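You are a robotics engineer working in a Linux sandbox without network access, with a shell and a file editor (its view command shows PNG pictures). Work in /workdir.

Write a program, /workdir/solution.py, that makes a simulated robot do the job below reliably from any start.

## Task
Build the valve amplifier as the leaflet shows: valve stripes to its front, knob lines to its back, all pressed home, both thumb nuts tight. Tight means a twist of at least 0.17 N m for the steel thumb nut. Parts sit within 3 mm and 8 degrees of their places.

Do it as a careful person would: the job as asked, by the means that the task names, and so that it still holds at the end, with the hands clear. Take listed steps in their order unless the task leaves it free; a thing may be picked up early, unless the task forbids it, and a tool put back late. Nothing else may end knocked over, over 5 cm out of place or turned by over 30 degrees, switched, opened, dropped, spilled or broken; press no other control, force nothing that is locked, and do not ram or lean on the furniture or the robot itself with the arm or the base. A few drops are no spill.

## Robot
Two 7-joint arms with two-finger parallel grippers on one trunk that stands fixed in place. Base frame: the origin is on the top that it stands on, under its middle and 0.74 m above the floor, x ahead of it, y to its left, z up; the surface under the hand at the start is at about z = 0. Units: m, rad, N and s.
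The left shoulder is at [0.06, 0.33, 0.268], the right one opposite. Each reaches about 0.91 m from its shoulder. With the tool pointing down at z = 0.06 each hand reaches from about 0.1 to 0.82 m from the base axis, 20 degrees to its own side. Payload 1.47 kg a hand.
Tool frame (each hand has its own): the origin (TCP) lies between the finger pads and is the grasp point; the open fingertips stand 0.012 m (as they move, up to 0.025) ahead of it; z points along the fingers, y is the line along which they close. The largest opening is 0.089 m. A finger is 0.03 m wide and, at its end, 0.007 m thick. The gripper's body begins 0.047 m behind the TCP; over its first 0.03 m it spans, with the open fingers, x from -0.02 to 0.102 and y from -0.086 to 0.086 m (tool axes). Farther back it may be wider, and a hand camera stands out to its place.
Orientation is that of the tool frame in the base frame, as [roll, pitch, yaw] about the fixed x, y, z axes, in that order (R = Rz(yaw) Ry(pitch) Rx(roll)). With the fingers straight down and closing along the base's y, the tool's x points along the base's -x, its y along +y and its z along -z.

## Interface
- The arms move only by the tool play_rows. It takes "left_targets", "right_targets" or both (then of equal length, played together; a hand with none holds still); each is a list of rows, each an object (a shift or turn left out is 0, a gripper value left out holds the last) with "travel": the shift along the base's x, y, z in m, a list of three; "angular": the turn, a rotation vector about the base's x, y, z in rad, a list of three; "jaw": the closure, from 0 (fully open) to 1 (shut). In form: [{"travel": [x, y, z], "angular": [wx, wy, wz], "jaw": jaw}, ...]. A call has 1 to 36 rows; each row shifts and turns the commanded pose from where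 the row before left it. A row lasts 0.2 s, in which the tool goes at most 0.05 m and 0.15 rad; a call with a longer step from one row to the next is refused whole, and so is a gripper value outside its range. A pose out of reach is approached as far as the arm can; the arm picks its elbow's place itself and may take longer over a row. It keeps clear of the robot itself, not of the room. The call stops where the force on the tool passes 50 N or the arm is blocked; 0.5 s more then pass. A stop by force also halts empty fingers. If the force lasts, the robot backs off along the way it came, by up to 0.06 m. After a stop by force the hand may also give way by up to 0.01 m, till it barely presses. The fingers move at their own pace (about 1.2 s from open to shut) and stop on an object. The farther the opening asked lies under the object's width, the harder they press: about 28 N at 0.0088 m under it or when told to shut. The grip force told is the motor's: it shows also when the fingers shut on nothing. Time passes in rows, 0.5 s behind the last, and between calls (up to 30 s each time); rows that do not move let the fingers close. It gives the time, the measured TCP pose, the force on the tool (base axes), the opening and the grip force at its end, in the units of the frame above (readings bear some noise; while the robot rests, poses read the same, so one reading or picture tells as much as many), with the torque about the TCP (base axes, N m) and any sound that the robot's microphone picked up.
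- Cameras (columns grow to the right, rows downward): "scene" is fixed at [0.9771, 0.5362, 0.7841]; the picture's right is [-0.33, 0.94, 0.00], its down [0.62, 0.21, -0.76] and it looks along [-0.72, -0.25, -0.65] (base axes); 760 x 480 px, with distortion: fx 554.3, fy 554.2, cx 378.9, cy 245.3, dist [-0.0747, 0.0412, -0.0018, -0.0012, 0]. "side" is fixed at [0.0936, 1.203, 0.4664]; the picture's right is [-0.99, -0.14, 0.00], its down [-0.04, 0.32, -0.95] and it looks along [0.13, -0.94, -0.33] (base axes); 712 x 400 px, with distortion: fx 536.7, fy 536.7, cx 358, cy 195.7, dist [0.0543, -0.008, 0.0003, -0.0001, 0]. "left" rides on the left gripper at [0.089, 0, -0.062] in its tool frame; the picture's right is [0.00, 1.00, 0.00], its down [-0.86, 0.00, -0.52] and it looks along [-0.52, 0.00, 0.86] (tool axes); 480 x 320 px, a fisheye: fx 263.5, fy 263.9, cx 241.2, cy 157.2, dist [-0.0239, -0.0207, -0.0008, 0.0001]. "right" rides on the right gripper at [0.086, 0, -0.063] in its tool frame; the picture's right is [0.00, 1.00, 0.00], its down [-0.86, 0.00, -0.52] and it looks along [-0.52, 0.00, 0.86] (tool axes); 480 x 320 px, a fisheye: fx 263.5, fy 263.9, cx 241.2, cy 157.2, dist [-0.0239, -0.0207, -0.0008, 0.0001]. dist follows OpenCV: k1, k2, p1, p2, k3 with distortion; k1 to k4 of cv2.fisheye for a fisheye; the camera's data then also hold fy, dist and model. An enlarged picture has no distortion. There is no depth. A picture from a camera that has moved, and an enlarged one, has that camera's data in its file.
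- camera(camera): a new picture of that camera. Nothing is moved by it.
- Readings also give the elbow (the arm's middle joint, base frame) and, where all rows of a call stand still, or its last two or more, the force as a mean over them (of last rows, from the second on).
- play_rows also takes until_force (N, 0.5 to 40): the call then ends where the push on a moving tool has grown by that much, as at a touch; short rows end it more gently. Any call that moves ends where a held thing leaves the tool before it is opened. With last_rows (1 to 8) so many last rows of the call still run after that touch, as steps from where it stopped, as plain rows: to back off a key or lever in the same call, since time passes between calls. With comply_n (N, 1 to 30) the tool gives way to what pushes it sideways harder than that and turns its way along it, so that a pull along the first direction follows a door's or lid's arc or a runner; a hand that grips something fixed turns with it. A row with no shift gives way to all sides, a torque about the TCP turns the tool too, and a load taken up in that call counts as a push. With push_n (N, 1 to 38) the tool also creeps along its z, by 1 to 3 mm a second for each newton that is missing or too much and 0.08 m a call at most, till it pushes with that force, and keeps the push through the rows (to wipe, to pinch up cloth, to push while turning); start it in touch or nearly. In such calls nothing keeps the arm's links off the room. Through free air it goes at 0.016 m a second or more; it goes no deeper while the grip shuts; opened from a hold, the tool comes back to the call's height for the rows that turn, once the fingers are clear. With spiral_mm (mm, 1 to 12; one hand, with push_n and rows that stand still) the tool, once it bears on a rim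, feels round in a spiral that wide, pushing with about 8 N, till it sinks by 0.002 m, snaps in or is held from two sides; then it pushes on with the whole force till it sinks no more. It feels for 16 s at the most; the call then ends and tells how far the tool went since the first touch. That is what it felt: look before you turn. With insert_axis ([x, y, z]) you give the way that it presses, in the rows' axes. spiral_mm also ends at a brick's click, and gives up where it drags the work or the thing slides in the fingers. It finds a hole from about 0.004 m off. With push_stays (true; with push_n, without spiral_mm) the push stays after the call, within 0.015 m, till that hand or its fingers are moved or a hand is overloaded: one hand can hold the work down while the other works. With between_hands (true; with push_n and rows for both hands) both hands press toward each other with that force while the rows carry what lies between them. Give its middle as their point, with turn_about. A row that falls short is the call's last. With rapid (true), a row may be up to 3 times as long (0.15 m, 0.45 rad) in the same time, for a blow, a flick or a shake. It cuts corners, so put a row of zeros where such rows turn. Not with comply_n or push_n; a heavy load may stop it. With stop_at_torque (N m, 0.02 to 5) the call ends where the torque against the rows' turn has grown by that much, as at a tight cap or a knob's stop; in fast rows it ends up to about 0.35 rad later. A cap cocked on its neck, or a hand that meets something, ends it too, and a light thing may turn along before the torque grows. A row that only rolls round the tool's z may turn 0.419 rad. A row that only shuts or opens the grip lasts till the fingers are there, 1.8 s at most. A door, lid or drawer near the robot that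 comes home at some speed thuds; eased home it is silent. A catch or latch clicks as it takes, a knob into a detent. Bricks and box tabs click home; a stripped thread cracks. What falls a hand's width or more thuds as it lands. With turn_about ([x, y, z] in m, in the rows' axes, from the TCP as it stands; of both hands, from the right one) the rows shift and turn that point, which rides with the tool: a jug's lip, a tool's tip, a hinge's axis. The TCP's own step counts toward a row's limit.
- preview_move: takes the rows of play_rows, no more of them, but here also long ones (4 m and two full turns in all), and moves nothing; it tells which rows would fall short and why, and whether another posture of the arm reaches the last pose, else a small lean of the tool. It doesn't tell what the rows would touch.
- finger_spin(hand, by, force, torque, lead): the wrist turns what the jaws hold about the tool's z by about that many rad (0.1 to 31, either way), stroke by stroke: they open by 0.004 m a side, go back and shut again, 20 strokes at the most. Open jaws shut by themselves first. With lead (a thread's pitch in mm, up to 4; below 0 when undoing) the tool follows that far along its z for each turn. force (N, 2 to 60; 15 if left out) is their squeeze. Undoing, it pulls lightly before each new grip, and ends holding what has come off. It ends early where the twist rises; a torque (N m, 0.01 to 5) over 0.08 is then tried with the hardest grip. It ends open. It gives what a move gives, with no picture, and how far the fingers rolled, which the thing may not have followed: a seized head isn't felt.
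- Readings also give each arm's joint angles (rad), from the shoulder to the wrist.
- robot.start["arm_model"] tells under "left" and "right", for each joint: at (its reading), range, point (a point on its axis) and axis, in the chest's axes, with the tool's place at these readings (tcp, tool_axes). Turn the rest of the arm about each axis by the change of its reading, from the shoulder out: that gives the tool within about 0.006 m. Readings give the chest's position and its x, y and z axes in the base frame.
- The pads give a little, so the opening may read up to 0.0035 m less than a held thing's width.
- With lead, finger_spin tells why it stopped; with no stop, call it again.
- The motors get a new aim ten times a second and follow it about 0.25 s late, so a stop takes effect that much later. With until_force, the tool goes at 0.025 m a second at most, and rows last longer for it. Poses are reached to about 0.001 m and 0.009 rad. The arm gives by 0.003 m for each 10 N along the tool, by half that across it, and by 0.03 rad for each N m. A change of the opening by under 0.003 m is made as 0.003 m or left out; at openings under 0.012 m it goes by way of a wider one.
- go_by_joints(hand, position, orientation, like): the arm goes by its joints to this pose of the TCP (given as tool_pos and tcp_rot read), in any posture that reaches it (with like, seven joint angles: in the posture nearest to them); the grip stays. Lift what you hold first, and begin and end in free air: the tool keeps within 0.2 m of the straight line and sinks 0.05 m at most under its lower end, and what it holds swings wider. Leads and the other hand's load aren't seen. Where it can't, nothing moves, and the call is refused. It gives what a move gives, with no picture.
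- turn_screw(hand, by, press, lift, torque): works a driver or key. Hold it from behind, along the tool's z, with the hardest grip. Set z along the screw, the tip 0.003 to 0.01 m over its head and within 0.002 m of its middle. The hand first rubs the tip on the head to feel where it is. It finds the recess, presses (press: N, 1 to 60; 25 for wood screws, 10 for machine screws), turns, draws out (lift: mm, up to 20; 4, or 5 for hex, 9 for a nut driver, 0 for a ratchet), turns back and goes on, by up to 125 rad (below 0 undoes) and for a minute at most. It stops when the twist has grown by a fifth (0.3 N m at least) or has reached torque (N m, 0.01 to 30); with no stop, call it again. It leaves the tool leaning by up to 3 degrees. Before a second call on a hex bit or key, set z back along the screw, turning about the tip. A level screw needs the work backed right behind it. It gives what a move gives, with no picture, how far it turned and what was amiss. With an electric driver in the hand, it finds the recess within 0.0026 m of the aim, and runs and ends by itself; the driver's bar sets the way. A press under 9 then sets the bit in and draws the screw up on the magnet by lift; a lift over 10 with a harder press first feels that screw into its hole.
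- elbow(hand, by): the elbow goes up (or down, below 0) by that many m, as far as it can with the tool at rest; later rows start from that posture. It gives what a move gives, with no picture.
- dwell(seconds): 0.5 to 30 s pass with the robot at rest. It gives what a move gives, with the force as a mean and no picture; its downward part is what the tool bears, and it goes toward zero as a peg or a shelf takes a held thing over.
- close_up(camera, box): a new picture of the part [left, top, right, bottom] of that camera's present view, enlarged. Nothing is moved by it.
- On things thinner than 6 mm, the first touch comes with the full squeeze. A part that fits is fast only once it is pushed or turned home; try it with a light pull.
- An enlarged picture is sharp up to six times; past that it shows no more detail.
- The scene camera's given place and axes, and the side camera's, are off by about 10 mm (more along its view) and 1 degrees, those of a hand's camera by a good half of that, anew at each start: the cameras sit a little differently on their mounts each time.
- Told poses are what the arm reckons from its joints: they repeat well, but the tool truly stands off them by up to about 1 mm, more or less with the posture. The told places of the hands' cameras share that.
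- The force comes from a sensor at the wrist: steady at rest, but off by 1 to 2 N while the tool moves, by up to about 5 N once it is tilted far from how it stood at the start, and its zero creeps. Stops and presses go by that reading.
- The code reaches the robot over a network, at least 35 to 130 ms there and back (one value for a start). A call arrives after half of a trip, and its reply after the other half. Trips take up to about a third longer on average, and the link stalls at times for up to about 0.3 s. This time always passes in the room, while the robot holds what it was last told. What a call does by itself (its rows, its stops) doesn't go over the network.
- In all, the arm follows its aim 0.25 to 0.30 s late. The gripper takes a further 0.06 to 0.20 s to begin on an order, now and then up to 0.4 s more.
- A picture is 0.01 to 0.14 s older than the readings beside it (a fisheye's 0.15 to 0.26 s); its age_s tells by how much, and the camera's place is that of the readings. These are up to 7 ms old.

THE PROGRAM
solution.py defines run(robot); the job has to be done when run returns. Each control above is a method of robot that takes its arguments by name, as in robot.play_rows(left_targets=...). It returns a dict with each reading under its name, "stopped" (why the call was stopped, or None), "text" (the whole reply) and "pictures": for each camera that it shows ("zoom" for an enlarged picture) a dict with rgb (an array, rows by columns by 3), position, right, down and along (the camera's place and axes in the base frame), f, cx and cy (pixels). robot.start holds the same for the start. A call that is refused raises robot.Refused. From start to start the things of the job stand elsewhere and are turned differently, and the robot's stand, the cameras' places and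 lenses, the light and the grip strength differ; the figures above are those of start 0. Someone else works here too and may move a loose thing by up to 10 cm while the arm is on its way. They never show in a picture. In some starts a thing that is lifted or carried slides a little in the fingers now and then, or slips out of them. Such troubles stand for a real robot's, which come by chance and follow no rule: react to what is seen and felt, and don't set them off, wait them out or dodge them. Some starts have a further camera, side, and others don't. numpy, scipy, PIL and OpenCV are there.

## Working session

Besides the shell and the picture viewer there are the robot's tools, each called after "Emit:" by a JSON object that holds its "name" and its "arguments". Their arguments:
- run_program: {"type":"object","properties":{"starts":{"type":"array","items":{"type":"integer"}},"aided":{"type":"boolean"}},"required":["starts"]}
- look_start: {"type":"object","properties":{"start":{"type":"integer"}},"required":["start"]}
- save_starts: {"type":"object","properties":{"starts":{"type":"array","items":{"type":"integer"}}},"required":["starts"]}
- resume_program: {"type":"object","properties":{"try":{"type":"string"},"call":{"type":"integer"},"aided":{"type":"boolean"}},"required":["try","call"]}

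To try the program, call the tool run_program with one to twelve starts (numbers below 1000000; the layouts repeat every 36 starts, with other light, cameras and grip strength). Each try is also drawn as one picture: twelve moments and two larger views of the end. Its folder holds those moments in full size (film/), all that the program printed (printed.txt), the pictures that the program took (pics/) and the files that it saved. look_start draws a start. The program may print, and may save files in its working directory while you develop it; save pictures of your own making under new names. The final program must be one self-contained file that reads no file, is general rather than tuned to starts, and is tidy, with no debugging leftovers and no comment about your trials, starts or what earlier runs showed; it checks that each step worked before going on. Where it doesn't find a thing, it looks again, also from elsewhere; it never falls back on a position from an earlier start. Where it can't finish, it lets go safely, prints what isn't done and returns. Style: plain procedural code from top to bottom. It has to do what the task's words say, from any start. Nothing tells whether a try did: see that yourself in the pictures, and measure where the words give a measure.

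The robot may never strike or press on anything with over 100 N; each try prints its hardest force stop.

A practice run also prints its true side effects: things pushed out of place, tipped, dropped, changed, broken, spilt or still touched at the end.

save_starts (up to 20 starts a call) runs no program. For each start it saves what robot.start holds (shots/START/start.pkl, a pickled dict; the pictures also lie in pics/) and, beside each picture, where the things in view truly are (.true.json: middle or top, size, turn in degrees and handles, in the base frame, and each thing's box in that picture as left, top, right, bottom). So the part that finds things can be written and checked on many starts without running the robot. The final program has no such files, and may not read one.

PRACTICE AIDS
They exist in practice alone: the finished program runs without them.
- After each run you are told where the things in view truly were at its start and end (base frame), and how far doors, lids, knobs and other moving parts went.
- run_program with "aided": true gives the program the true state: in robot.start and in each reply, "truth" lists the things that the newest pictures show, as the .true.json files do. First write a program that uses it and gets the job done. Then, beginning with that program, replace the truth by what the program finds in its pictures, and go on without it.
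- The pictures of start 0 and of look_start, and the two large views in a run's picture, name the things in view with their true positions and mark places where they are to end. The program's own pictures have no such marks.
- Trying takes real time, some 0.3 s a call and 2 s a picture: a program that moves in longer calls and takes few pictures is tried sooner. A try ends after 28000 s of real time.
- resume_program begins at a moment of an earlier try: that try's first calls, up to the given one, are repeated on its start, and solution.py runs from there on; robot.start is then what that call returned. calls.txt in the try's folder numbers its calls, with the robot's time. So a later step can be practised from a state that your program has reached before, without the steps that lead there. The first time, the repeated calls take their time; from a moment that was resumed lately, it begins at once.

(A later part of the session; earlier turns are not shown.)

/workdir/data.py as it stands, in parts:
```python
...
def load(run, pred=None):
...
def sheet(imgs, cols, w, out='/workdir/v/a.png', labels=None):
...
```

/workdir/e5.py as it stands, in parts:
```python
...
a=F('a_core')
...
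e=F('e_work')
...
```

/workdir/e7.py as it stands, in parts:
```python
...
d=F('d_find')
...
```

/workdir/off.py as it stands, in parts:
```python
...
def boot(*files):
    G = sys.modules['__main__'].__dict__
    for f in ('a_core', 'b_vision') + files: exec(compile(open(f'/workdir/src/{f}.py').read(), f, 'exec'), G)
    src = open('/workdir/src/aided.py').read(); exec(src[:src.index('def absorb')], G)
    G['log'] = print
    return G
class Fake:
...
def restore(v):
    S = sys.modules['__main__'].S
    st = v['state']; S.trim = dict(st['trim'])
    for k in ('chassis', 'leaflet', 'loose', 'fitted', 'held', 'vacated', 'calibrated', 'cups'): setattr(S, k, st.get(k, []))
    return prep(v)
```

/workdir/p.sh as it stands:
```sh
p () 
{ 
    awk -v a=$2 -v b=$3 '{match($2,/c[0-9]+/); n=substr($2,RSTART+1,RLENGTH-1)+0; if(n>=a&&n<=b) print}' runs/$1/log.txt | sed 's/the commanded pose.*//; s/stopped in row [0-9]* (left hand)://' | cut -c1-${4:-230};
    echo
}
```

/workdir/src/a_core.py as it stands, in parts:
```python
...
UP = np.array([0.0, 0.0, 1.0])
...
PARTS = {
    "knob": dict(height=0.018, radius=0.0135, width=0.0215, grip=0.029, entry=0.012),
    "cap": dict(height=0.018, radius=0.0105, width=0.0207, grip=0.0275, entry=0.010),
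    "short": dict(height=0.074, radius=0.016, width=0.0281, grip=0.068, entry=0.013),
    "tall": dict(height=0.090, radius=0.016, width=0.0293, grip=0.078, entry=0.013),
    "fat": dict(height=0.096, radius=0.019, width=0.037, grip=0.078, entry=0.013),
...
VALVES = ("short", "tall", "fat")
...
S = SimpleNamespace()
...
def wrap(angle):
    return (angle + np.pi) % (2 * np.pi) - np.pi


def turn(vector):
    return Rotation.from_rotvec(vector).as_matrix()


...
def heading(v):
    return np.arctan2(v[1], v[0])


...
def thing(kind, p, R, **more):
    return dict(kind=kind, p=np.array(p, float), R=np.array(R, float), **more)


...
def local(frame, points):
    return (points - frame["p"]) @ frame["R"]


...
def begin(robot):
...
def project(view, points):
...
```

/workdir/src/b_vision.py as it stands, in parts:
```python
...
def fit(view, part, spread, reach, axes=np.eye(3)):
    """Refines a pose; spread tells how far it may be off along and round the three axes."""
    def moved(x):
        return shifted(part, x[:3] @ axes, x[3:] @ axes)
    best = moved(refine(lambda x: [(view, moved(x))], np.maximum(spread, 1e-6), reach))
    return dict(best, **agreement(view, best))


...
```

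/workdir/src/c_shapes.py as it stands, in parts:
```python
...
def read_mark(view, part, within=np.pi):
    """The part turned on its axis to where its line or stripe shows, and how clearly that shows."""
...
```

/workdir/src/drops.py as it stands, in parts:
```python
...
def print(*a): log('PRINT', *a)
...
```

```bash
cd /workdir && f(){ grep -v '^\[[0-9]*s c[0-9]*\]  \.' runs/025_start$1/log.txt | grep -v 'CHASSIS\|  mark\|  grasp' | sed 's/ yaw [-0-9.]* truetilt/ tt/' | cut -c1-150 | awk "/$2/{f=1} f{print} /$3/{if(f)exit}"; }; f 234 'cap: DROPPED' 'DONE TONE'; echo; f 236 'short valve: DROPPED' 'DONE first short' | grep -v 'cup sc' | head -50
```

```text
[265s c157] PRINT lamp cap: DROPPED
[287s c172] RECOGNISE cap T 1.21 [0.265, -0.092, 0.015] -> cap sc 0.44/0.39 at [0.2661, -0.0916, 0.0154] yaw -154 tilt 93 ERR [-1.9, 2.4, -4.6] tt 90
[287s c172]   HOLD left [0.277, -0.0861, 0.0332] psi 207 lean 1.00 w 0.021 mid [-0.008, -0.0, 0.02] stand 2.2
[297s c176] RECOGNISE cap T 0.44 [0.266, -0.092, 0.015] -> cap sc 0.46/0.42 at [0.2672, -0.0933, 0.0153] yaw -177 tilt 95 ERR [-0.8, 0.7, -4.7] tt 90
[297s c176] EXAMINE cap sc 0.47/0.43 at [0.2673, -0.0933, 0.0167] yaw -174 tilt 96 ERR [-0.7, 0.7, -3.3] tt 90
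[304s c180]   HOLD left [0.2783, -0.0883, 0.0355] psi 204 lean 1.00 w 0.021 mid [-0.008, -0.0, 0.02] stand 2.3
[327s c192] LOAD cap sc 0.00/0.00 at [0.2866, -0.0307, 0.0702] yaw 24 tilt 5 ERR [-4.4, -1.7, 0.2] tt 2 in tool [2.053, 0.0962, 23.0015]
[336s c198] RECOGNISE cap  0.00 [0.29, -0.03, 0.018] -> knob sc 0.70/0.62 at [0.302, -0.0224, 0.0225] yaw 128 tilt 102 ERR [-2.0, 0.6, 1.5] tt 102
[336s c198] PRINT lamp cap: the cap is not what it seemed from afar
[355s c212] RECOGNISE cap  1.19 [0.252, -0.053, 0.014] -> cap sc 0.52/0.46 at [0.2536, -0.0499, 0.0153] yaw -104 tilt 93 ERR [-0.4, 2.1, -4.7] tt 90
[355s c212]   HOLD left [0.2604, -0.045, 0.0331] psi 35 lean -0.15 w 0.021 mid [-0.006, -0.0, 0.019] stand 1.8
[363s c214] RECOGNISE cap T 0.52 [0.254, -0.05, 0.015] -> cap sc 0.49/0.35 at [0.2528, -0.0519, 0.0182] yaw 162 tilt 91 ERR [-1.2, 0.1, -1.8] tt 90
[363s c214] EXAMINE cap sc 0.49/0.33 at [0.2531, -0.0517, 0.0186] yaw 159 tilt 90 ERR [-0.9, 0.3, -1.4] tt 90
[367s c216]   HOLD left [0.2607, -0.0465, 0.0375] psi 34 lean -0.15 w 0.021 mid [-0.006, 0.0, 0.019] stand 1.7
[389s c225] LOAD cap sc 0.00/0.00 at [0.2111, -0.0298, 0.0611] yaw 173 tilt 27 ERR [0.1, 0.2, -1.9] tt 25 in tool [-16.4008, 0.3946, 17.5329]
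[403s c233] RECOGNISE cap  0.00 [0.214, -0.03, 0.018] -> cap sc 0.64/0.58 at [0.2172, -0.0313, 0.0179] yaw -91 tilt 0 ERR [0.2, 0.7, -0.1] tt 0
[403s c233] EXAMINE cap sc 0.64/0.59 at [0.2172, -0.0313, 0.018] yaw -91 tilt 0 ERR [0.2, 0.7, -0.0] tt 0
[416s c240] LOAD cap sc 0.00/0.00 at [0.2177, 0.1333, 0.094] yaw -91 tilt 0 ERR [0.7, 0.3, -0.0] tt 0 in tool [-1.2316, 0.2493, 27.6288]
[420s c244] LOAD cap sc 0.00/0.00 at [0.2191, 0.1324, 0.0704] yaw -91 tilt 0 ERR [0.1, 0.4, -0.6] tt 0 in tool [-1.2398, 0.449, 27.6786]
[429s c251] SEAT cap sc 0.69/0.57 at [0.2186, 0.132, 0.0652] yaw -91 tilt 2 ERR [-1.4, -0.0, 1.2] tt 0 MISS [0.1, -0.6, 1.2] skew 0.0
[429s c251] DONE lamp cap snap
[442s c259] RECOGNISE knob  1.45 [0.28, 0.155, 0.061] -> knob sc 0.43/0.34 at [0.2838, 0.1611, 0.0622] yaw -180 tilt 165 ERR [63.8, -153.9, -1.8] tt 0
[442s c260] RECOGNISE knob T 1.32 [0.283, 0.209, 0.061] -> knob sc 0.42/0.31 at [0.2836, 0.2112, 0.0618] yaw -180 tilt 168 ERR [63.6, -103.8, -2.2] tt
[448s c262] RECOGNISE knob T 0.42 [0.284, 0.211, 0.062] -> knob sc 0.39/0.32 at [0.2846, 0.2062, 0.0626] yaw 178 tilt 166 ERR [64.6, -108.8, -1.4] tt 
[448s c262]   HOLD left [0.2849, 0.2043, 0.0799] psi 97 lean 0.20 w 0.021 mid [-0.001, 0.0, 0.017] stand 9.0
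[460s c264] RECOGNISE knob T 0.39 [0.285, 0.206, 0.063] -> knob sc 0.49/0.42 at [0.2844, 0.2118, 0.0631] yaw -178 tilt 162 ERR [64.4, -103.2, -0.9] tt
[460s c264] EXAMINE knob sc 0.58/0.53 at [0.2795, 0.22, 0.0788] yaw 179 tilt 176 ERR [59.5, -95.0, 14.8] tt 0
[464s c266]   HOLD left [0.2825, 0.2097, 0.0933] psi -73 lean -0.15 w 0.021 mid [-0.006, -0.0, 0.019] stand 6.8
[476s c268] EXAMINE knob sc 0.30/0.27 at [0.2887, 0.2334, 0.0731] yaw -178 tilt 177 ERR [68.7, -81.6, 9.1] tt 0
[478s c270]   HOLD left [0.2881, 0.2332, 0.0901] psi 92 lean 0.45 w 0.021 mid [-0.005, 0.0, 0.02] stand 9.4
[493s c274] PRINT TONE knob: the knob is not where it was
[499s c283] RECOGNISE knob T 1.40 [0.283, 0.209, 0.062] -> knob sc 0.33/0.08 at [0.2833, 0.21, 0.0615] yaw 180 tilt 171 ERR [63.3, -105.0, -2.5] tt 0
[506s c285] RECOGNISE knob T 0.92 [0.461, 0.533, 0.02] -> knob sc 0.43/0.11 at [0.4622, 0.5174, 0.0202] yaw -1 tilt 95 ERR [242.2, 202.4, -43.8] tt 0
[511s c289] RECOGNISE knob T 0.84 [0.484, 0.114, 0.02] -> knob sc 0.43/0.03 at [0.4855, 0.1253, 0.0202] yaw 1 tilt 98 ERR [181.5, 148.3, -0.8] tt 102
[511s c290] RECOGNISE knob T 0.71 [0.478, 0.138, 0.019] -> knob sc 0.45/0.04 at [0.4856, 0.1357, 0.0201] yaw -1 tilt 99 ERR [181.6, 158.7, -0.9] tt 10
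[525s c298] RECOGNISE knob  1.33 [0.227, -0.079, 0.014] -> knob sc 0.65/0.55 at [0.2274, -0.0762, 0.0129] yaw -91 tilt 0 ERR [-2.6, 2.8, -5.1] tt 0
[532s c302] RECOGNISE knob  0.65 [0.227, -0.076, 0.013] -> knob sc 0.58/0.47 at [0.2286, -0.0782, 0.0167] yaw -91 tilt 0 ERR [-1.4, 0.8, -1.3] tt 0
[532s c302] EXAMINE knob sc 0.63/0.55 at [0.23, -0.0783, 0.018] yaw -91 tilt 1 ERR [-0.0, 0.7, -0.0] tt 0
[558s c313] PRINT TONE knob: DROPPED
[567s c323] RECOGNISE knob  1.54 [0.207, -0.063, 0.014] -> knob sc 0.65/0.58 at [0.207, -0.0633, 0.0146] yaw -91 tilt 0 ERR [-2.0, 1.7, -3.4] tt 0
[576s c325] RECOGNISE knob  0.65 [0.207, -0.063, 0.015] -> knob sc 0.62/0.52 at [0.2077, -0.0644, 0.0172] yaw -91 tilt 0 ERR [-1.3, 0.6, -0.8] tt 0
[576s c325] EXAMINE knob sc 0.64/0.53 at [0.2084, -0.0645, 0.018] yaw -91 tilt 1 ERR [-0.6, 0.5, -0.0] tt 0
[590s c332] LOAD knob sc 0.00/0.00 at [0.219, 0.2618, 0.0972] yaw -88 tilt 0 ERR [-2.0, 0.8, -0.8] tt 2 in tool [0.939, -0.1912, 29.2635]
[594s c336] LOAD knob sc 0.00/0.00 at [0.2187, 0.2615, 0.0737] yaw -91 tilt 0 ERR [-2.3, 0.5, -0.3] tt 2 in tool [0.7927, -0.0918, 29.1357]
[599s c339] LOAD knob sc 0.00/0.00 at [0.2186, 0.2621, 0.0647] yaw -91 tilt 0 ERR [-2.4, 1.1, -0.3] tt 1 in tool [1.045, 0.1025, 29.0747]
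[606s c346] SEAT knob sc 0.71/0.65 at [0.2198, 0.262, 0.0646] yaw -90 tilt 1 ERR [-0.2, 0.0, 0.6] tt 0 MISS [0.2, 0.2, 0.6] skew 1.1
[606s c346] DONE TONE knob snap

[577s c330] PRINT first short valve: DROPPED
[612s c351] RECOGNISE short T 0.52 [0.393, 0.135, 0.023] -> shield sc 0.12/0.01 at [0.3903, 0.1263, 0.0244] yaw -167 tilt 91 ERR [-65.7, -186.7, -8.6]
[617s c353] RECOGNISE short  0.52 [0.399, 0.453, 0.042] -> tall sc 0.22/0.05 at [0.3831, 0.4328, 0.0222] yaw 173 tilt 97 ERR [29.1, -65.2, -32.8] tt 0
[620s c355] RECOGNISE short  0.39 [0.404, 0.398, 0.042] -> tall sc 0.16/0.06 at [0.3878, 0.4025, 0.0222] yaw -118 tilt 89 ERR [33.8, -95.5, -32.8] tt 
[632s c362] RECOGNISE short T 0.83 [0.282, 0.703, 0.022] -> shield sc 0.26/0.13 at [0.2764, 0.7212, 0.0252] yaw -90 tilt 96 ERR [-88.6, 289.2, -16.8] 
[646s c370] RECOGNISE short  0.69 [0.282, 0.204, 0.089] -> shield sc 0.24/0.17 at [0.2691, 0.2296, 0.0747] yaw -142 tilt 91 ERR [-186.9, -83.4, 41.7] 
[651s c372] RECOGNISE short T 0.68 [0.429, -0.071, 0.021] -> shield sc 0.23/0.12 at [0.4442, -0.082, 0.0248] yaw 84 tilt 85 ERR [-11.8, -395.0, -8.2] 
[651s c373] RECOGNISE short T 0.56 [0.461, -0.06, 0.023] -> shield sc 0.22/0.12 at [0.4439, -0.0551, 0.0258] yaw -90 tilt 94 ERR [-12.1, -368.1, -7.2]
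[656s c375] RECOGNISE short T 0.51 [0.434, -0.031, 0.023] -> shield sc 0.31/0.19 at [0.4296, -0.0305, 0.0247] yaw -21 tilt 89 ERR [-26.4, -343.5, -8.3
[662s c377] RECOGNISE shield T 0.31 [0.43, -0.03, 0.025] -> shield sc 0.23/0.14 at [0.4432, -0.0249, 0.0248] yaw -152 tilt 97 ERR [-12.8, -337.9, -8.2
[677s c385] RECOGNISE short T 0.68 [0.43, -0.045, 0.023] -> shield sc 0.31/0.18 at [0.4293, -0.0321, 0.0246] yaw -35 tilt 89 ERR [-26.7, -345.1, -8.4]
[683s c387] RECOGNISE shield T 0.31 [0.429, -0.032, 0.025] -> shield sc 0.21/0.12 at [0.4343, -0.025, 0.0242] yaw -156 tilt 96 ERR [-21.7, -338.0, -8.
[687s c389] RECOGNISE short T 0.63 [0.392, -0.123, 0.022] -> shield sc 0.18/0.02 at [0.3787, -0.1176, 0.0229] yaw -86 tilt 93 ERR [-77.3, -430.6, -10.
[691s c391] RECOGNISE short T 0.55 [0.292, -0.115, 0.023] -> shield sc 0.23/0.03 at [0.2811, -0.1183, 0.025] yaw -90 tilt 95 ERR [-174.9, -431.3, -8.0
[695s c393] RECOGNISE short T 0.43 [0.199, 0.043, 0.069] -> shield sc 0.12/0.04 at [0.2186, 0.0388, 0.0708] yaw 90 tilt 84 ERR [-237.4, -274.2, 37.8] 
[712s c401] RECOGNISE short T 0.81 [0.282, -0.28, 0.022] -> tall sc 0.19/0.13 at [0.281, -0.2786, 0.0193] yaw 147 tilt 92 ERR [-73.0, -776.6, -35.7] t
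[719s c405] RECOGNISE short T 0.45 [0.389, -0.367, 0.023] -> fat sc 0.18/0.01 at [0.4015, -0.35, 0.0282] yaw 101 tilt 79 ERR [116.5, -801.0, -29.8] tt
[731s c413] RECOGNISE short T 0.69 [0.393, -0.414, 0.022] -> shield sc 0.35/0.04 at [0.3931, -0.4357, 0.0238] yaw -130 tilt 95 ERR [-62.9, -748.7, -9.
[731s c414] RECOGNISE short T 0.65 [0.374, -0.433, 0.023] -> shield sc 0.28/0.04 at [0.3566, -0.4362, 0.0243] yaw 160 tilt 91 ERR [-99.4, -749.2, -8.7
[731s c415] RECOGNISE short T 0.63 [0.322, -0.409, 0.021] -> shield sc 0.17/0.06 at [0.3245, -0.4124, 0.0262] yaw 100 tilt 85 ERR [-131.5, -725.4, -6.
[731s c416] RECOGNISE short T 0.59 [0.48, -0.433, 0.024] -> tall sc 0.20/0.05 at [0.4846, -0.4444, 0.0219] yaw -177 tilt 97 ERR [130.6, -942.4, -33.1]
[744s c421] RECOGNISE short  0.74 [0.321, 0.521, 0.041] -> shield sc 0.21/0.02 at [0.3109, 0.4931, 0.0249] yaw -25 tilt 95 ERR [-54.1, 61.1, -17.1] tt
[747s c423] RECOGNISE short  0.59 [0.265, 0.512, 0.042] -> short sc 0.23/0.02 at [0.285, 0.5193, 0.0222] yaw -90 tilt 98 ERR [3.0, -21.7, -24.8] tt 0
[754s c427] RECOGNISE short  0.48 [0.404, 0.416, 0.042] -> shield sc 0.23/0.09 at [0.4092, 0.3919, 0.0244] yaw -176 tilt 92 ERR [44.2, -40.1, -17.6] t
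[754s c429] RECOGNISE short  0.37 [0.239, 0.529, 0.042] -> short sc 0.33/0.28 at [0.2264, 0.5451, 0.045] yaw -83 tilt 0 ERR [-55.6, 4.1, -2.0] tt 0
[762s c431] RECOGNISE short  0.33 [0.226, 0.545, 0.045] -> short sc 0.31/0.18 at [0.1943, 0.5562, 0.0234] yaw -94 tilt 88 ERR [-87.7, 15.2, -23.6] tt 
[797s c436] RECOGNISE short T 0.92 [0.448, -0.113, 0.022] -> shield sc 0.27/0.16 at [0.4402, -0.1195, 0.0241] yaw -132 tilt 93 ERR [-15.8, -432.5, -8.
[804s c438] RECOGNISE short T 0.87 [0.285, 0.723, 0.023] -> short sc 0.31/0.18 at [0.2818, 0.709, 0.0196] yaw -130 tilt 95 ERR [-0.2, 168.0, -27.4] tt
[809s c440] RECOGNISE short T 0.31 [0.282, 0.709, 0.02] -> short sc 0.23/0.04 at [0.2952, 0.6988, 0.0189] yaw 84 tilt 95 ERR [13.2, 157.8, -28.1] tt 0
[814s c442] RECOGNISE short T 0.73 [0.268, 0.402, 0.023] -> shield sc 0.14/0.10 at [0.2568, 0.4122, 0.0248] yaw 48 tilt 89 ERR [-108.2, -19.8, -17.2] 
[818s c444] RECOGNISE short T 0.70 [0.297, 0.701, 0.022] -> short sc 0.27/0.10 at [0.2853, 0.6964, 0.0235] yaw 90 tilt 93 ERR [3.3, 155.4, -23.5] tt 0
[827s c449] RECOGNISE short T 0.69 [0.294, -0.389, 0.024] -> shield sc 0.27/0.04 at [0.2987, -0.3902, 0.0241] yaw -177 tilt 99 ERR [-157.3, -703.2, -8
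[827s c450] RECOGNISE short T 0.67 [0.398, -0.433, 0.023] -> tall sc 0.26/0.05 at [0.4079, -0.4288, 0.0227] yaw -27 tilt 94 ERR [53.9, -926.8, -32.3] 
[833s c452] RECOGNISE short T 0.64 [0.496, 0.07, 0.022] -> tall sc 0.22/0.03 at [0.5143, 0.0721, 0.0488] yaw -83 tilt 0 ERR [160.3, -425.9, -6.2] tt 0
[843s c456] RECOGNISE short T 0.64 [0.721, -0.066, 0.021] -> shield sc 0.18/0.06 at [0.7382, -0.0762, 0.0248] yaw -95 tilt 98 ERR [282.2, -389.2, -8.2
[848s c458] RECOGNISE short T 0.64 [0.189, -0.022, 0.022] -> shield sc 0.33/0.24 at [0.1817, -0.0396, 0.0243] yaw 115 tilt 88 ERR [-274.3, -352.6, -8.
[854s c460] RECOGNISE shield T 0.33 [0.182, -0.04, 0.024] -> shield sc 0.28/0.19 at [0.1855, -0.0364, 0.0252] yaw -90 tilt 100 ERR [-270.5, -349.4, -7
[867s c465] RECOGNISE short  0.62 [0.283, 0.54, 0.046] -> short sc 0.60/0.53 at [0.283, 0.5403, 0.047] yaw -83 tilt 0 ERR [1.0, -0.7, 0.0] tt 0
[867s c465] EXAMINE short sc 0.60/0.52 at [0.283, 0.5402, 0.047] yaw -83 tilt 0 ERR [1.0, -0.8, -0.0] tt 0
[872s c467] EXAMINE short sc 0.61/0.54 at [0.2825, 0.5401, 0.047] yaw -118 tilt 0 ERR [0.5, -0.9, -0.0] tt 0
[887s c474] LOAD short sc 0.00/0.00 at [0.2637, 0.3135, 0.1241] yaw -83 tilt 0 ERR [-0.3, 0.5, 0.1] tt 0 in tool [-9.5805, 0.3849, 67.7595]
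[892s c478] LOAD short sc 0.00/0.00 at [0.2641, 0.3118, 0.0914] yaw -104 tilt 0 ERR [0.1, -0.2, 0.4] tt 0 in tool [-10.1923, 0.699, 67.7278]
[894s c480] LOAD short sc 0.00/0.00 at [0.2636, 0.3118, 0.0913] yaw -83 tilt 0 ERR [0.6, -0.2, 0.3] tt 0 in tool [-10.6668, 0.6908, 67.7442]
[904s c486] LOAD short sc 0.00/0.00 at [0.2645, 0.3111, 0.0896] yaw -83 tilt 0 ERR [0.5, -0.9, -0.4] tt 0 in tool [-11.9126, 0.5872, 66.5775]
[914s c494] LOAD short sc 0.00/0.00 at [0.2628, 0.316, 0.066] yaw -84 tilt 20 ERR [-1.2, 4.0, -24.0] tt 0 in tool [-22.4767, -0.6151, 85.3857]
[919s c496] PRINT first short valve: the left hand fell short
[931s c505] LOAD short sc 0.00/0.00 at [0.2652, 0.5834, 0.1084] yaw 99 tilt 20 ERR [0.2, 0.4, 0.4] tt 20 in tool [-9.0522, -1.0485, 65.4468]
[950s c517] RECOGNISE short T 0.70 [0.19, 0.418, 0.022] -> shield sc 0.20/0.15 at [0.1968, 0.402, 0.023] yaw -95 tilt 92 ERR [-168.2, -30.0, -19.0] tt
[963s c521] RECOGNISE short T 0.54 [0.237, 0.431, 0.022] -> shield sc 0.30/0.09 at [0.2472, 0.4339, 0.0242] yaw -130 tilt 93 ERR [-117.8, 1.9, -17.8] 
[977s c530] RECOGNISE short T 0.72 [0.283, 0.751, 0.023] -> shield sc 0.28/0.13 at [0.2863, 0.7473, 0.0261] yaw 144 tilt 86 ERR [-78.7, 315.3, -15.9] 
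```

```bash
cd /workdir && . ./p.sh; p 025_start236 465 506 250; grep -v '^\[[0-9]*s c[0-9]*\]  \.' runs/025_start236/log.txt | awk '/c506\]/{f=1} f' | grep -v 'cup sc\|RECOGNISE.*shield sc 0.[123]' | cut -c1-170 | tail -32
```

```text
[867s c465] RECOGNISE short  0.62 [0.283, 0.54, 0.046] -> short sc 0.60/0.53 at [0.283, 0.5403, 0.047] yaw -83 tilt 0 ERR [1.0, -0.7, 0.0] yaw 34.6 truetilt 0
[867s c465] EXAMINE short sc 0.60/0.52 at [0.283, 0.5402, 0.047] yaw -83 tilt 0 ERR [1.0, -0.8, -0.0] yaw 34.6 truetilt 0
[867s c465]   mark 0.85 yaw -118.5
[867s c465]   grasp 5.8283 left [52.0, 87.0] 0.2
[872s c466]  . pick_upright/travel l [0.2807, 0.5373, 0.1342] F [-0.5, 0.0, 0.2] w 0.048 q3,7 -0.354 0.436 
[872s c467] EXAMINE short sc 0.61/0.54 at [0.2825, 0.5401, 0.047] yaw -118 tilt 0 ERR [0.5, -0.9, -0.0] yaw -0.5 truetilt 0
[872s c467]   mark 0.11 yaw -160.5
[872s c467]   grasp 5.4872 left [52.0, 87.0] 0.2
[875s c468]  . take/travel l [0.2807, 0.5373, 0.1342] F [-0.3, 0.0, 0.2] w 0.048 q3,7 -0.354 0.438 
[878s c469]  . take/feel_along l [0.2801, 0.5375, 0.078] F [-0.3, 0.0, 0.5] w 0.048 q3,7 -0.382 0.464 
[880s c470]  . take/set_fingers l [0.2802, 0.5375, 0.0785] F [0.2, -0.3, 1.1] w 0.028 q3,7 -0.377 0.469 
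[881s c471]  . take/rise l [0.2802, 0.5373, 0.0882] F [-0.1, -0.3, 0.4] w 0.028 q3,7 -0.374 0.463 
[882s c472]  . take/rise l [0.2799, 0.5377, 0.0969] F [-0.1, 0.0, 0.0] w 0.028 q3,7 -0.37 0.456 
[887s c473]  . lower_onto/travel l [0.2632, 0.3094, 0.1554] F [-0.2, 0.1, 0.4] w 0.028 q3,7 0.588 1.426 
[887s c474]   mark -0.00 yaw 96.8
[887s c474] LOAD short sc 0.00/0.00 at [0.2637, 0.3135, 0.1241] yaw -83 tilt 0 ERR [-0.3, 0.5, 0.1] yaw -0.2 truetilt 0 in tool [-9.5805, 0.3849, 67.7595]
[887s c475] CHASSIS chassis sc 0.84/0.03 at [0.2761, 0.2089, 0.0] yaw -83 tilt 0 ERR [0.1, -0.1, -0.0] yaw -0.3 truetilt 0
[889s c476]  . lower_onto/lower_onto l [0.2634, 0.3085, 0.1388] F [-0.2, -0.2, 0.5] w 0.028 q3,7 0.623 1.443 
[892s c477]  . lower_onto/feel_along l [0.2632, 0.3083, 0.1228] F [-0.3, 0.0, 1.3] w 0.028 q3,7 0.654 1.456  TOUCH; 
[892s c478]   mark 0.43 yaw -104.5
[892s c478] LOAD short sc 0.00/0.00 at [0.2641, 0.3118, 0.0914] yaw -104 tilt 0 ERR [0.1, -0.2, 0.4] yaw -21.5 truetilt 0 in tool [-10.1923, 0.699, 67.7278]
[894s c479]  . press_home/straighten l [0.2639, 0.3084, 0.1228] F [0.0, -0.2, 0.5] w 0.028 q3,7 0.733 1.742 
[894s c480]   mark -0.00 yaw 96.5
[894s c480] LOAD short sc 0.00/0.00 at [0.2636, 0.3118, 0.0913] yaw -83 tilt 0 ERR [0.6, -0.2, 0.3] yaw -21.5 truetilt 0 in tool [-10.6668, 0.6908, 67.7442]
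[897s c481]  . fit_load/press_home l [0.2654, 0.308, 0.1214] F [-8.0, 2.7, 24.6] w 0.028 q3,7 0.742 1.747 
[899s c482]  . let_go/set_fingers l [0.2653, 0.3081, 0.1214] F [-0.1, -0.4, 0.5] w 0.036 q3,7 0.74 1.747 
[901s c483]  . press_home/regrip l [0.2643, 0.3088, 0.1111] F [0.5, -0.4, 0.2] w 0.036 q3,7 0.761 1.752 
[903s c484]  . press_home/regrip l [0.2647, 0.309, 0.1203] F [-0.3, 0.1, 0.0] w 0.036 q3,7 0.74 1.747 
[904s c485]  . regrip/set_fingers l [0.2647, 0.309, 0.1202] F [-0.4, 0.2, 0.1] w 0.028 q3,7 0.74 1.747 
[904s c486]   mark -0.00 yaw 96.7
[904s c486] LOAD short sc 0.00/0.00 at [0.2645, 0.3111, 0.0896] yaw -83 tilt 0 ERR [0.5, -0.9, -0.4] yaw -21.3 truetilt 0 in tool [-11.9126, 0.5872, 66.5775]
[906s c487]  . press_home/straighten l [0.2638, 0.3099, 0.1201] F [0.6, -1.9, 0.3] w 0.028 q3,7 0.731 1.742 
[908s c488]  . fit_load/press_home l [0.2651, 0.3094, 0.1201] F [-10.2, 3.5, 30.5] w 0.028 q3,7 0.742 1.749 
[910s c489]  . let_go/set_fingers l [0.265, 0.3095, 0.1201] F [-0.3, -0.4, 0.1] w 0.036 q3,7 0.742 1.749 
[911s c490]  . press_home/regrip l [0.264, 0.3101, 0.1098] F [-0.1, -0.3, 0.5] w 0.036 q3,7 0.763 1.754 
[913s c491]  . press_home/regrip l [0.2653, 0.3082, 0.1192] F [-0.3, -0.3, 0.5] w 0.036 q3,7 0.745 1.758 
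[914s c492]  . regrip/set_fingers l [0.2653, 0.3082, 0.1193] F [-0.4, -0.4, 0.7] w 0.028 q3,7 0.745 1.758 
[914s c493]   mark 0.22 yaw -85.3
[914s c494]   mark 0.22 yaw -86.1
[914s c494] LOAD short sc 0.00/0.00 at [0.2628, 0.316, 0.066] yaw -84 tilt 20 ERR [-1.2, 4.0, -24.0] yaw -22.1 truetilt 0 in tool [-22.4767, -0.6151, 85.3857]
[917s c495]  . press_home/straighten l [0.2696, 0.2923, 0.119] F [-2.6, 11.4, 5.9] w 0.028 q3,7 1.133 2.039 
[919s c496]  . press_home/straighten l [0.2707, 0.291, 0.1195] F [-5.8, 15.8, 6.2] w 0.028 q3,7 1.131 2.035 
[919s c496] PRINT first short valve: the left hand fell short
[920s c497]  . recover/rise l [0.2749, 0.2836, 0.1411] F [0.0, -0.5, -0.1] w 0.028 q3,7 1.054 2.004 
[922s c498]  . recover/rise l [0.2749, 0.2832, 0.2499] F [-0.1, 0.0, -0.1] w 0.028 q3,7 0.824 1.895 
[923s c499]  . swing/rise l [0.2754, 0.2837, 0.2995] F [0.5, -0.2, 0.1] w 0.028 q3,7 0.757 1.852 
[929s c500]  . travel/swing l [0.2601, 0.5961, 0.3204] F [-1.1, -0.6, -0.1] w 0.028 q3,7 -0.084 -2.396 
[931s c501]  . put_down/travel l [0.2594, 0.596, 0.1342] F [-0.8, -0.2, 0.3] w 0.028 q3,7 -0.106 -2.585 
[931s c505] LOAD short sc 0.00/0.00 at [0.2652, 0.5834, 0.1084] yaw 99 tilt 20 ERR [0.2, 0.4, 0.4] yaw -22.7 truetilt 20 in tool [-9.0522, -1.0485, 65.4468]
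[935s c506]  . put_down l [0.2794, 0.5436, 0.0938] F [-0.7, -0.5, 0.3] w 0.028 q3,7 0.15 -2.293 
```

```bash
cd /workdir && grep -l 'regrip' runs/0{17,18,19,20,21,22,23,24,25}_*/log.txt; grep -c 'press_home l\|press_home r' runs/023*/log.txt | tr '\n' ' '; cat > k9.py <<'E'
from off import *
import glob,os
boot('c_shapes','d_find','e_work')
rows=[]
for run in sorted(os.path.basename(r) for r in glob.glob('runs/02[345]_*'))[int(sys.argv[1])::2]:
    try: begin(Fake(run))
    except Exception as e: continue
    for v in load(run,lambda d:d['stack'][-1] in('inspect_load','examine','inspect_seat') and d['truth']):
        v=restore(v); h=v['hand']; st=v['stack'][-1]
        T=[t for t in v['truth'] if 'valve' in t['name'] and t['name'].split()[0] in VALVES and t['tilt']<5]
        if not T: continue
        def off(t): return np.linalg.norm(project(v,np.array(t['centre']))-np.array(v['rgb'].shape[1::-1])/2)
        t=min(T,key=off)
        if off(t)>60: continue
        k=t['name'].split()[0]
        if st=='inspect_load' and (not S.held[h] or S.held[h]['kind']!=k): continue
        part=thing(k,np.array(t['centre'])-UP*PARTS[k]['height']/2,turn(UP*np.radians(t['yaw'])))
        seen=fit(v,part,[.001,.001,.001,.01,.01,.001],.0015)
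        if seen['score']<.3: continue
        m,c=read_mark(v,seen,0.5 if st=='inspect_load' else 0.6 if st=='inspect_seat' else np.pi)
        err=np.degrees(wrap(heading(m['R'][:,0])-np.radians(t['yaw'])))
        a_true=np.degrees(wrap(-np.pi/2-heading(local(seen,v['at']))))
        a_seen=np.degrees(wrap(-np.pi/2-heading(local(m,v['at']))))
        rows.append((run,v['call'],st,k,c,err,a_true,a_seen))
pickle.dump(rows,open(f'k9_{sys.argv[1]}.pkl','wb'))
E
export OMP_NUM_THREADS=1; (python k9.py 0 & python k9.py 1; wait); python - <<'E'
import pickle,numpy as np
R=pickle.load(open('/workdir/k9_0.pkl','rb'))+pickle.load(open('/workdir/k9_1.pkl','rb'))
for st in('examine','inspect_load','inspect_seat'):
    print(st)
    for lo,hi in((0,30),(30,50),(50,60),(60,70),(70,80),(80,95),(95,181)):
        r=[x for x in R if x[2]==st and lo<=abs(x[6])<hi]
        if not r: continue
        c=np.array([x[4] for x in r]); e=np.array([x[5] for x in r]); ok=c>.42
        print(' ',lo,hi,len(r),'contrast min/med/max %.2f %.2f %.2f'%(c.min(),np.median(c),c.max()),'accepted',ok.sum(),'max err %.1f'%(abs(e[ok]).max() if ok.any() else 0))
print([ (x[0][-7:],x[1],x[2][-4:],round(float(x[4]),2),round(x[5]),round(x[6]),round(x[7])) for x in R if x[4]>.25 and abs(x[5])>5])
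E
```

```text
runs/017_start74/log.txt
runs/025_start236/log.txt
runs/023_start166/log.txt:0 runs/023_start167/log.txt:7 runs/023_start168/log.txt:8 runs/023_start169/log.txt:9 runs/023_start171/log.txt:8 runs/023_start172/log.txt:9 runs/023_start173/log.txt:9 runs/023_start174/log.txt:8 runs/023_start175/log.txt:9 runs/023_start188/log.txt:9 runs/023_start191/log.txt:9 runs/023_start196/log.txt:0 examine
  0 30 4 contrast min/med/max 0.96 0.99 1.00 accepted 4 max err 0.2
  30 50 24 contrast min/med/max 0.66 0.86 1.23 accepted 24 max err 0.9
  50 60 8 contrast min/med/max 0.70 0.96 1.25 accepted 8 max err 0.5
  60 70 6 contrast min/med/max 0.75 0.93 1.00 accepted 6 max err 0.6
  70 80 11 contrast min/med/max 0.57 1.21 1.32 accepted 11 max err 1.3
  80 95 24 contrast min/med/max 0.43 0.91 1.26 accepted 24 max err 3.2
  95 181 16 contrast min/med/max 0.09 0.21 0.30 accepted 0 max err 0.0
inspect_load
  30 50 4 contrast min/med/max 1.08 1.16 1.24 accepted 4 max err 0.7
  50 60 5 contrast min/med/max 0.82 0.93 1.21 accepted 5 max err 1.0
  60 70 37 contrast min/med/max 0.71 0.96 1.18 accepted 37 max err 2.0
  70 80 52 contrast min/med/max 0.39 0.83 1.13 accepted 50 max err 2.0
  80 95 20 contrast min/med/max -0.00 0.62 0.89 accepted 16 max err 1.9
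inspect_seat
  30 50 2 contrast min/med/max 1.06 1.09 1.12 accepted 2 max err 0.9
  50 60 3 contrast min/med/max 0.91 1.17 1.22 accepted 3 max err 0.5
  60 70 18 contrast min/med/max 0.79 0.99 1.18 accepted 18 max err 0.8
  70 80 24 contrast min/med/max 0.56 0.97 1.18 accepted 24 max err 0.9
  80 95 9 contrast min/med/max 0.45 0.90 1.18 accepted 9 max err 2.2
  95 181 1 contrast min/med/max 0.24 0.24 0.24 accepted 0 max err 0.0
[('tart169', 282, 'mine', 0.25, 157, 116, -87), ('tart188', 290, 'mine', 0.3, 155, 120, -85)]grep: runs/018_*/log.txt: No such file or directory
grep: runs/019_*/log.txt: No such file or directory
grep: runs/020_*/log.txt: No such file or directory
```

```bash
cd /workdir && cat > k8.py <<'E'
from data import *
A=load('025_start236',lambda d:d['call'] in (465,467,474,478,480,486,493,494))
sheet([a['rgb'] for a in A],4,380,labels=[a['run'][-3:]+' %d'%a['call'] for a in A])
E
python k8.py; grep -n -B12 -A12 'regrip' runs/017_start74/log.txt | cut -c1-190 | head -40
```

```text
65-[147s c78] LOAD knob sc 0.00 at [0.2451, 0.3091, 0.0954] yaw -86 tilt 0 ERR [1.1, -0.9, -0.6] yaw 2.8 truetilt 0 in tool [-1.7029, 0.6807, 28.923]
66-[147s c79] CHASSIS chassis sc 0.78 at [0.3042, 0.2038, -0.0] yaw -91 tilt 0 ERR [0.2, -0.2, -0.0] yaw 0.2 truetilt 0
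67-[149s c80]  . fit_load/lower_onto l [0.2436, 0.3121, 0.0996] F [0.0, -0.3, 0.1] w 0.0219 q3,7 -0.419 1.84 
68-[151s c81]  . lower_onto/feel_along l [0.2442, 0.3123, 0.0946] F [-0.7, -0.4, 0.8] w 0.0219 q3,7 -0.426 1.836  TOUCH; 
69-[151s c82]   mark 0.56 yaw -90.9
70-[151s c82] LOAD knob sc 0.00 at [0.2446, 0.3099, 0.0744] yaw -91 tilt 0 ERR [0.6, -1.1, -0.6] yaw 2.1 truetilt 1 in tool [-2.0438, 0.6328, 29.2381]
71-[153s c83]  . sinks_to/feel_along l [0.2443, 0.3123, 0.0946] F [0.1, -0.4, 0.5] w 0.0219 q3,7 -0.424 1.836  TOUCH; 
72-[157s c84]  . lower_onto/sinks_to l [0.2426, 0.3116, 0.085] F [-0.1, -0.4, 1.2] w 0.0219 q3,7 -0.597 1.934 the left went: [-0.0022, -0.0007, -0.0096]  it sank and bears again, or is held 
73-[157s c85]   mark 0.54 yaw -91.5
74-[157s c85] LOAD knob sc 0.00 at [0.2432, 0.3093, 0.0645] yaw -91 tilt 2 ERR [0.2, -0.7, -0.5] yaw 1.5 truetilt 1 in tool [-1.7983, 0.5541, 29.5741]
75-[158s c86]  . fit_load/press_home l [0.2426, 0.3117, 0.085] F [0.1, -0.5, 1.1] w 0.0219 q3,7 -0.597 1.934 left hand out of reach, approached as far as the arm can: row 1 (row 1: joint 4 a
76-[159s c87]  . let_go/set_fingers l [0.2426, 0.3117, 0.0849] F [0.1, -0.1, 0.4] w 0.0289 q3,7 -0.597 1.934 
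77:[160s c88]  . press_home/regrip l [0.2436, 0.3106, 0.0847] F [0.0, -0.2, 0.2] w 0.0289 q3,7 -0.602 1.937 
78:[162s c89]  . regrip/set_fingers l [0.2435, 0.3102, 0.0847] F [-2.1, -0.6, 1.2] w 0.0219 q3,7 -0.6 1.939 
79-[162s c90]   mark 0.57 yaw -92.4
80-[162s c90] LOAD knob sc 0.00 at [0.2441, 0.3086, 0.0644] yaw -92 tilt 0 ERR [1.1, -1.4, -0.6] yaw 1.6 truetilt 0 in tool [-0.8542, 0.8397, 29.3277]
81-[163s c91]  . press_home/straighten l [0.2432, 0.3107, 0.0848] F [-1.4, -3.1, 0.4] w 0.0219 q3,7 -0.63 1.983 
82-[165s c92]  . fit_load/press_home l [0.2433, 0.3103, 0.0833] F [-15.7, -4.8, 30.1] w 0.0219 q3,7 -0.634 1.977 heard: snap
83-[167s c93]  . let_go/set_fingers l [0.2432, 0.3102, 0.0832] F [0.2, -0.6, 0.1] w 0.0313 q3,7 -0.63 1.981 
84-[168s c94]  . inspect_seat/rise l [0.2425, 0.311, 0.1134] F [0.0, -0.3, 0.0] w 0.0313 q3,7 -0.548 1.983 
85-[169s c95]  . inspect_seat/rest l [0.2426, 0.3111, 0.1133] F [0.0, -0.3, 0.0] w 0.0313 q3,7 -0.548 1.983 
86-[169s c96] CHASSIS chassis sc 0.70 at [0.3038, 0.2039, -0.0] yaw -91 tilt 0 ERR [-0.2, -0.1, -0.0] yaw 0.1 truetilt 0
87-[169s c97]   mark 0.80 yaw -94.1
88-[169s c97] SEAT knob sc 0.78 at [0.2436, 0.3097, 0.064] yaw -94 tilt 1 ERR [0.6, -0.3, 0.0] yaw -2.1 truetilt 0 MISS [0.2, -0.0, 0.0] skew -3.2
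89-[169s c97] DONE GAIN knob snap
90-[169s c97]   grasp 2.071 left [0.0, -91.0] 0.0
```

View /workdir/v/a.png

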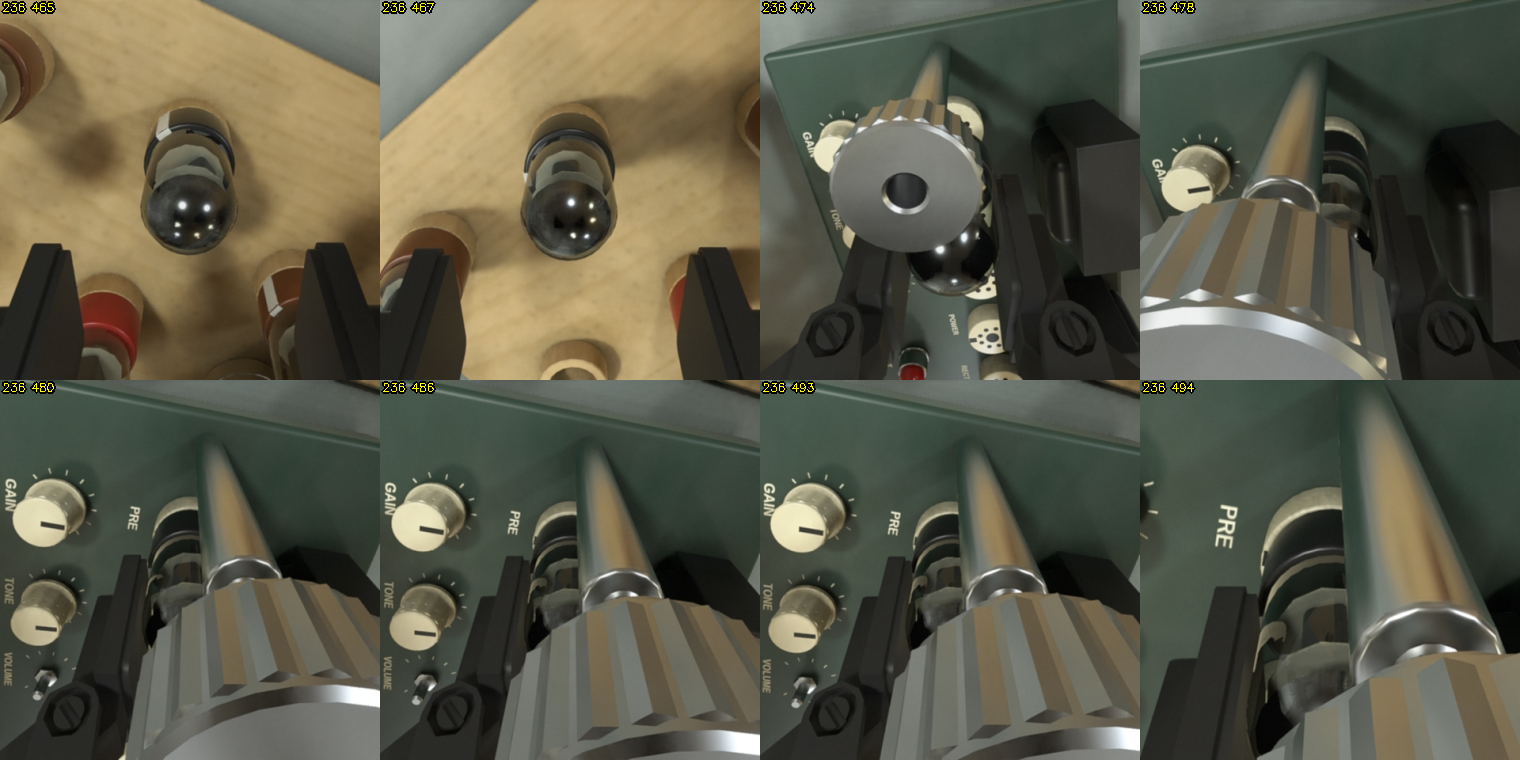

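```bash
cd /workdir && . ./p.sh; p 025_start236 501 514 250; grep -v '^\[[0-9]*s c[0-9]*\]  \.' runs/025_start236/log.txt | awk '/c51[0-9]\]/{f=1} f' | grep -v 'cup sc\|RECOGNISE.*sc 0.[123]\|CHASSIS' | cut -c1-170 | head -32
```

```text
[931s c501]  . put_down/travel l [0.2594, 0.596, 0.1342] F [-0.8, -0.2, 0.3] w 0.028 q3,7 -0.106 -2.585 
[931s c505] LOAD short sc 0.00/0.00 at [0.2652, 0.5834, 0.1084] yaw 99 tilt 20 ERR [0.2, 0.4, 0.4] yaw -22.7 truetilt 20 in tool [-9.0522, -1.0485, 65.4468]
[935s c506]  . put_down l [0.2794, 0.5436, 0.0938] F [-0.7, -0.5, 0.3] w 0.028 q3,7 0.15 -2.293 
[938s c507]  . put_down/feel_along l [0.2795, 0.5442, 0.0767] F [-0.8, -0.5, 1.0] w 0.028 q3,7 0.147 -2.306  TOUCH; 
[940s c508]  . let_go/set_fingers l [0.2795, 0.5442, 0.0766] F [-0.7, -0.6, 0.3] w 0.044 q3,7 0.147 -2.306 
[941s c509]  . put_down/rise l [0.2793, 0.5431, 0.1367] F [-0.4, 0.0, 0.3] w 0.044 q3,7 0.122 -2.257 
[943s c510]  . swing/rise l [0.2795, 0.5438, 0.3007] F [-0.5, -0.4, 0.2] w 0.044 q3,7 0.098 -2.182 
[948s c511]  . overview/swing l [0.38, 0.438, 0.3634] F [0.2, 0.0, 0.4] w 0.044 q3,7 0.028 1.482 
[950s c512]  . search_for/overview l [0.3798, 0.4385, 0.3636] F [-0.1, -0.3, 0.7] w 0.0 q3,7 0.024 1.482 

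[1064s c569] RECOGNISE tall T 0.27 [0.378, 0.094, 0.07] -> shield sc 0.43/0.17 at [0.3645, 0.1098, 0.0718] yaw -80 tilt 97 ERR [-91.5, -203.2, 38.8] yaw -70.1 truetilt 0
[1248s c650]   grasp 4.9137 left [430.0, 247.0] -0.24
[1261s c655] RECOGNISE short  0.00 [0.282, 0.541, 0.047] -> short sc 0.59/0.49 at [0.282, 0.54, 0.0471] yaw -83 tilt 0 ERR [0.0, 0.0, 0.1] yaw 154.7 truetilt 0
[1261s c655] EXAMINE short sc 0.59/0.50 at [0.282, 0.5399, 0.047] yaw -83 tilt 0 ERR [-0.0, -0.1, -0.0] yaw 154.7 truetilt 0
[1261s c655]   mark 1.09 yaw 121.6
[1261s c655]   grasp 5.1204 left [322.0, 117.0] 0.2
[1267s c657] EXAMINE short sc 0.59/0.55 at [0.2817, 0.5403, 0.047] yaw 122 tilt 0 ERR [-0.3, 0.3, -0.0] yaw -0.4 truetilt 0
[1267s c657]   mark 0.86 yaw 122.0
[1267s c657]   grasp 4.5545 left [322.0, 117.0] 0.2
[1284s c664]   mark 0.84 yaw -85.6
[1284s c664] LOAD short sc 0.00/0.00 at [0.2646, 0.3121, 0.1237] yaw -86 tilt 0 ERR [0.6, 0.1, -0.3] yaw -1.6 truetilt 0 in tool [-11.6173, 0.3222, 67.4645]
[1290s c668]   mark 0.89 yaw -82.9
[1290s c668] LOAD short sc 0.00/0.00 at [0.2644, 0.3117, 0.0909] yaw -83 tilt 0 ERR [0.4, -0.3, -0.1] yaw -0.9 truetilt 0 in tool [-12.1152, 0.2002, 67.4635]
[1296s c674]   mark 1.09 yaw -81.8
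[1296s c674] SEAT short sc 0.56/0.37 at [0.2643, 0.3113, 0.0898] yaw -82 tilt 0 ERR [0.3, -0.7, -0.2] yaw 0.2 truetilt 0 MISS [1.0, -0.2, -0.2] skew 1.5
[1296s c674] DONE first short valve snap
[1296s c674]   grasp 3.8393 left [-73.0, -73.0] -0.12
[1305s c678] RECOGNISE shield  0.71 [0.457, 0.313, 0.034] -> shield sc 0.64/0.57 at [0.4563, 0.3128, 0.0328] yaw -83 tilt 0 ERR [0.3, -0.2, -0.2] yaw -73.3 truetilt 0
[1305s c678] EXAMINE shield sc 0.65/0.57 at [0.4565, 0.3126, 0.033] yaw -83 tilt 0 ERR [0.5, -0.4, -0.0] yaw -73.3 truetilt 0
[1305s c678]   grasp 3.8392 left [-73.0, -73.0] -0.12
[1327s c689] PRINT first shield: DROPPED
[1346s c700] RECOGNISE shield T 1.22 [0.428, 0.435, 0.026] -> shield sc 0.59/0.53 at [0.4198, 0.4298, 0.0253] yaw -168 tilt 90 ERR [0.8, -2.2, -2.7] yaw 178.3 truetilt 91
[1346s c700]   grasp 6.0101 left [-13.0, -73.0] -0.12
[1354s c704] RECOGNISE shield  0.68 [0.366, 0.432, 0.041] -> shield sc 0.72/0.68 at [0.3654, 0.4322, 0.0419] yaw -83 tilt 0 ERR [0.4, 0.2, -0.1] yaw 146.7 truetilt 0
[1354s c704] EXAMINE shield sc 0.72/0.67 at [0.3655, 0.4322, 0.042] yaw -83 tilt 0 ERR [0.5, 0.2, -0.0] yaw 146.7 truetilt 0
[1354s c704]   grasp 6.0833 left [-13.0, -73.0] -0.12
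[1371s c711] LOAD shield sc 0.00/0.00 at [0.2646, 0.3124, 0.1813] yaw -83 tilt 0 ERR [0.6, -0.6, 0.3] yaw -153.2 truetilt 0 in tool [3.6804, -0.6167, 53.5557]
[1385s c718] SEAT shield sc 0.65/0.55 at [0.2645, 0.3117, 0.0846] yaw -83 tilt 0 ERR [0.5, -0.3, -0.4] yaw -153.3 truetilt 0 MISS [0.1, 0.5, -0.4] skew 0.0
[1385s c718] DONE first shield 
[1385s c718] END cpu 366.4759 real 2682.6547
```

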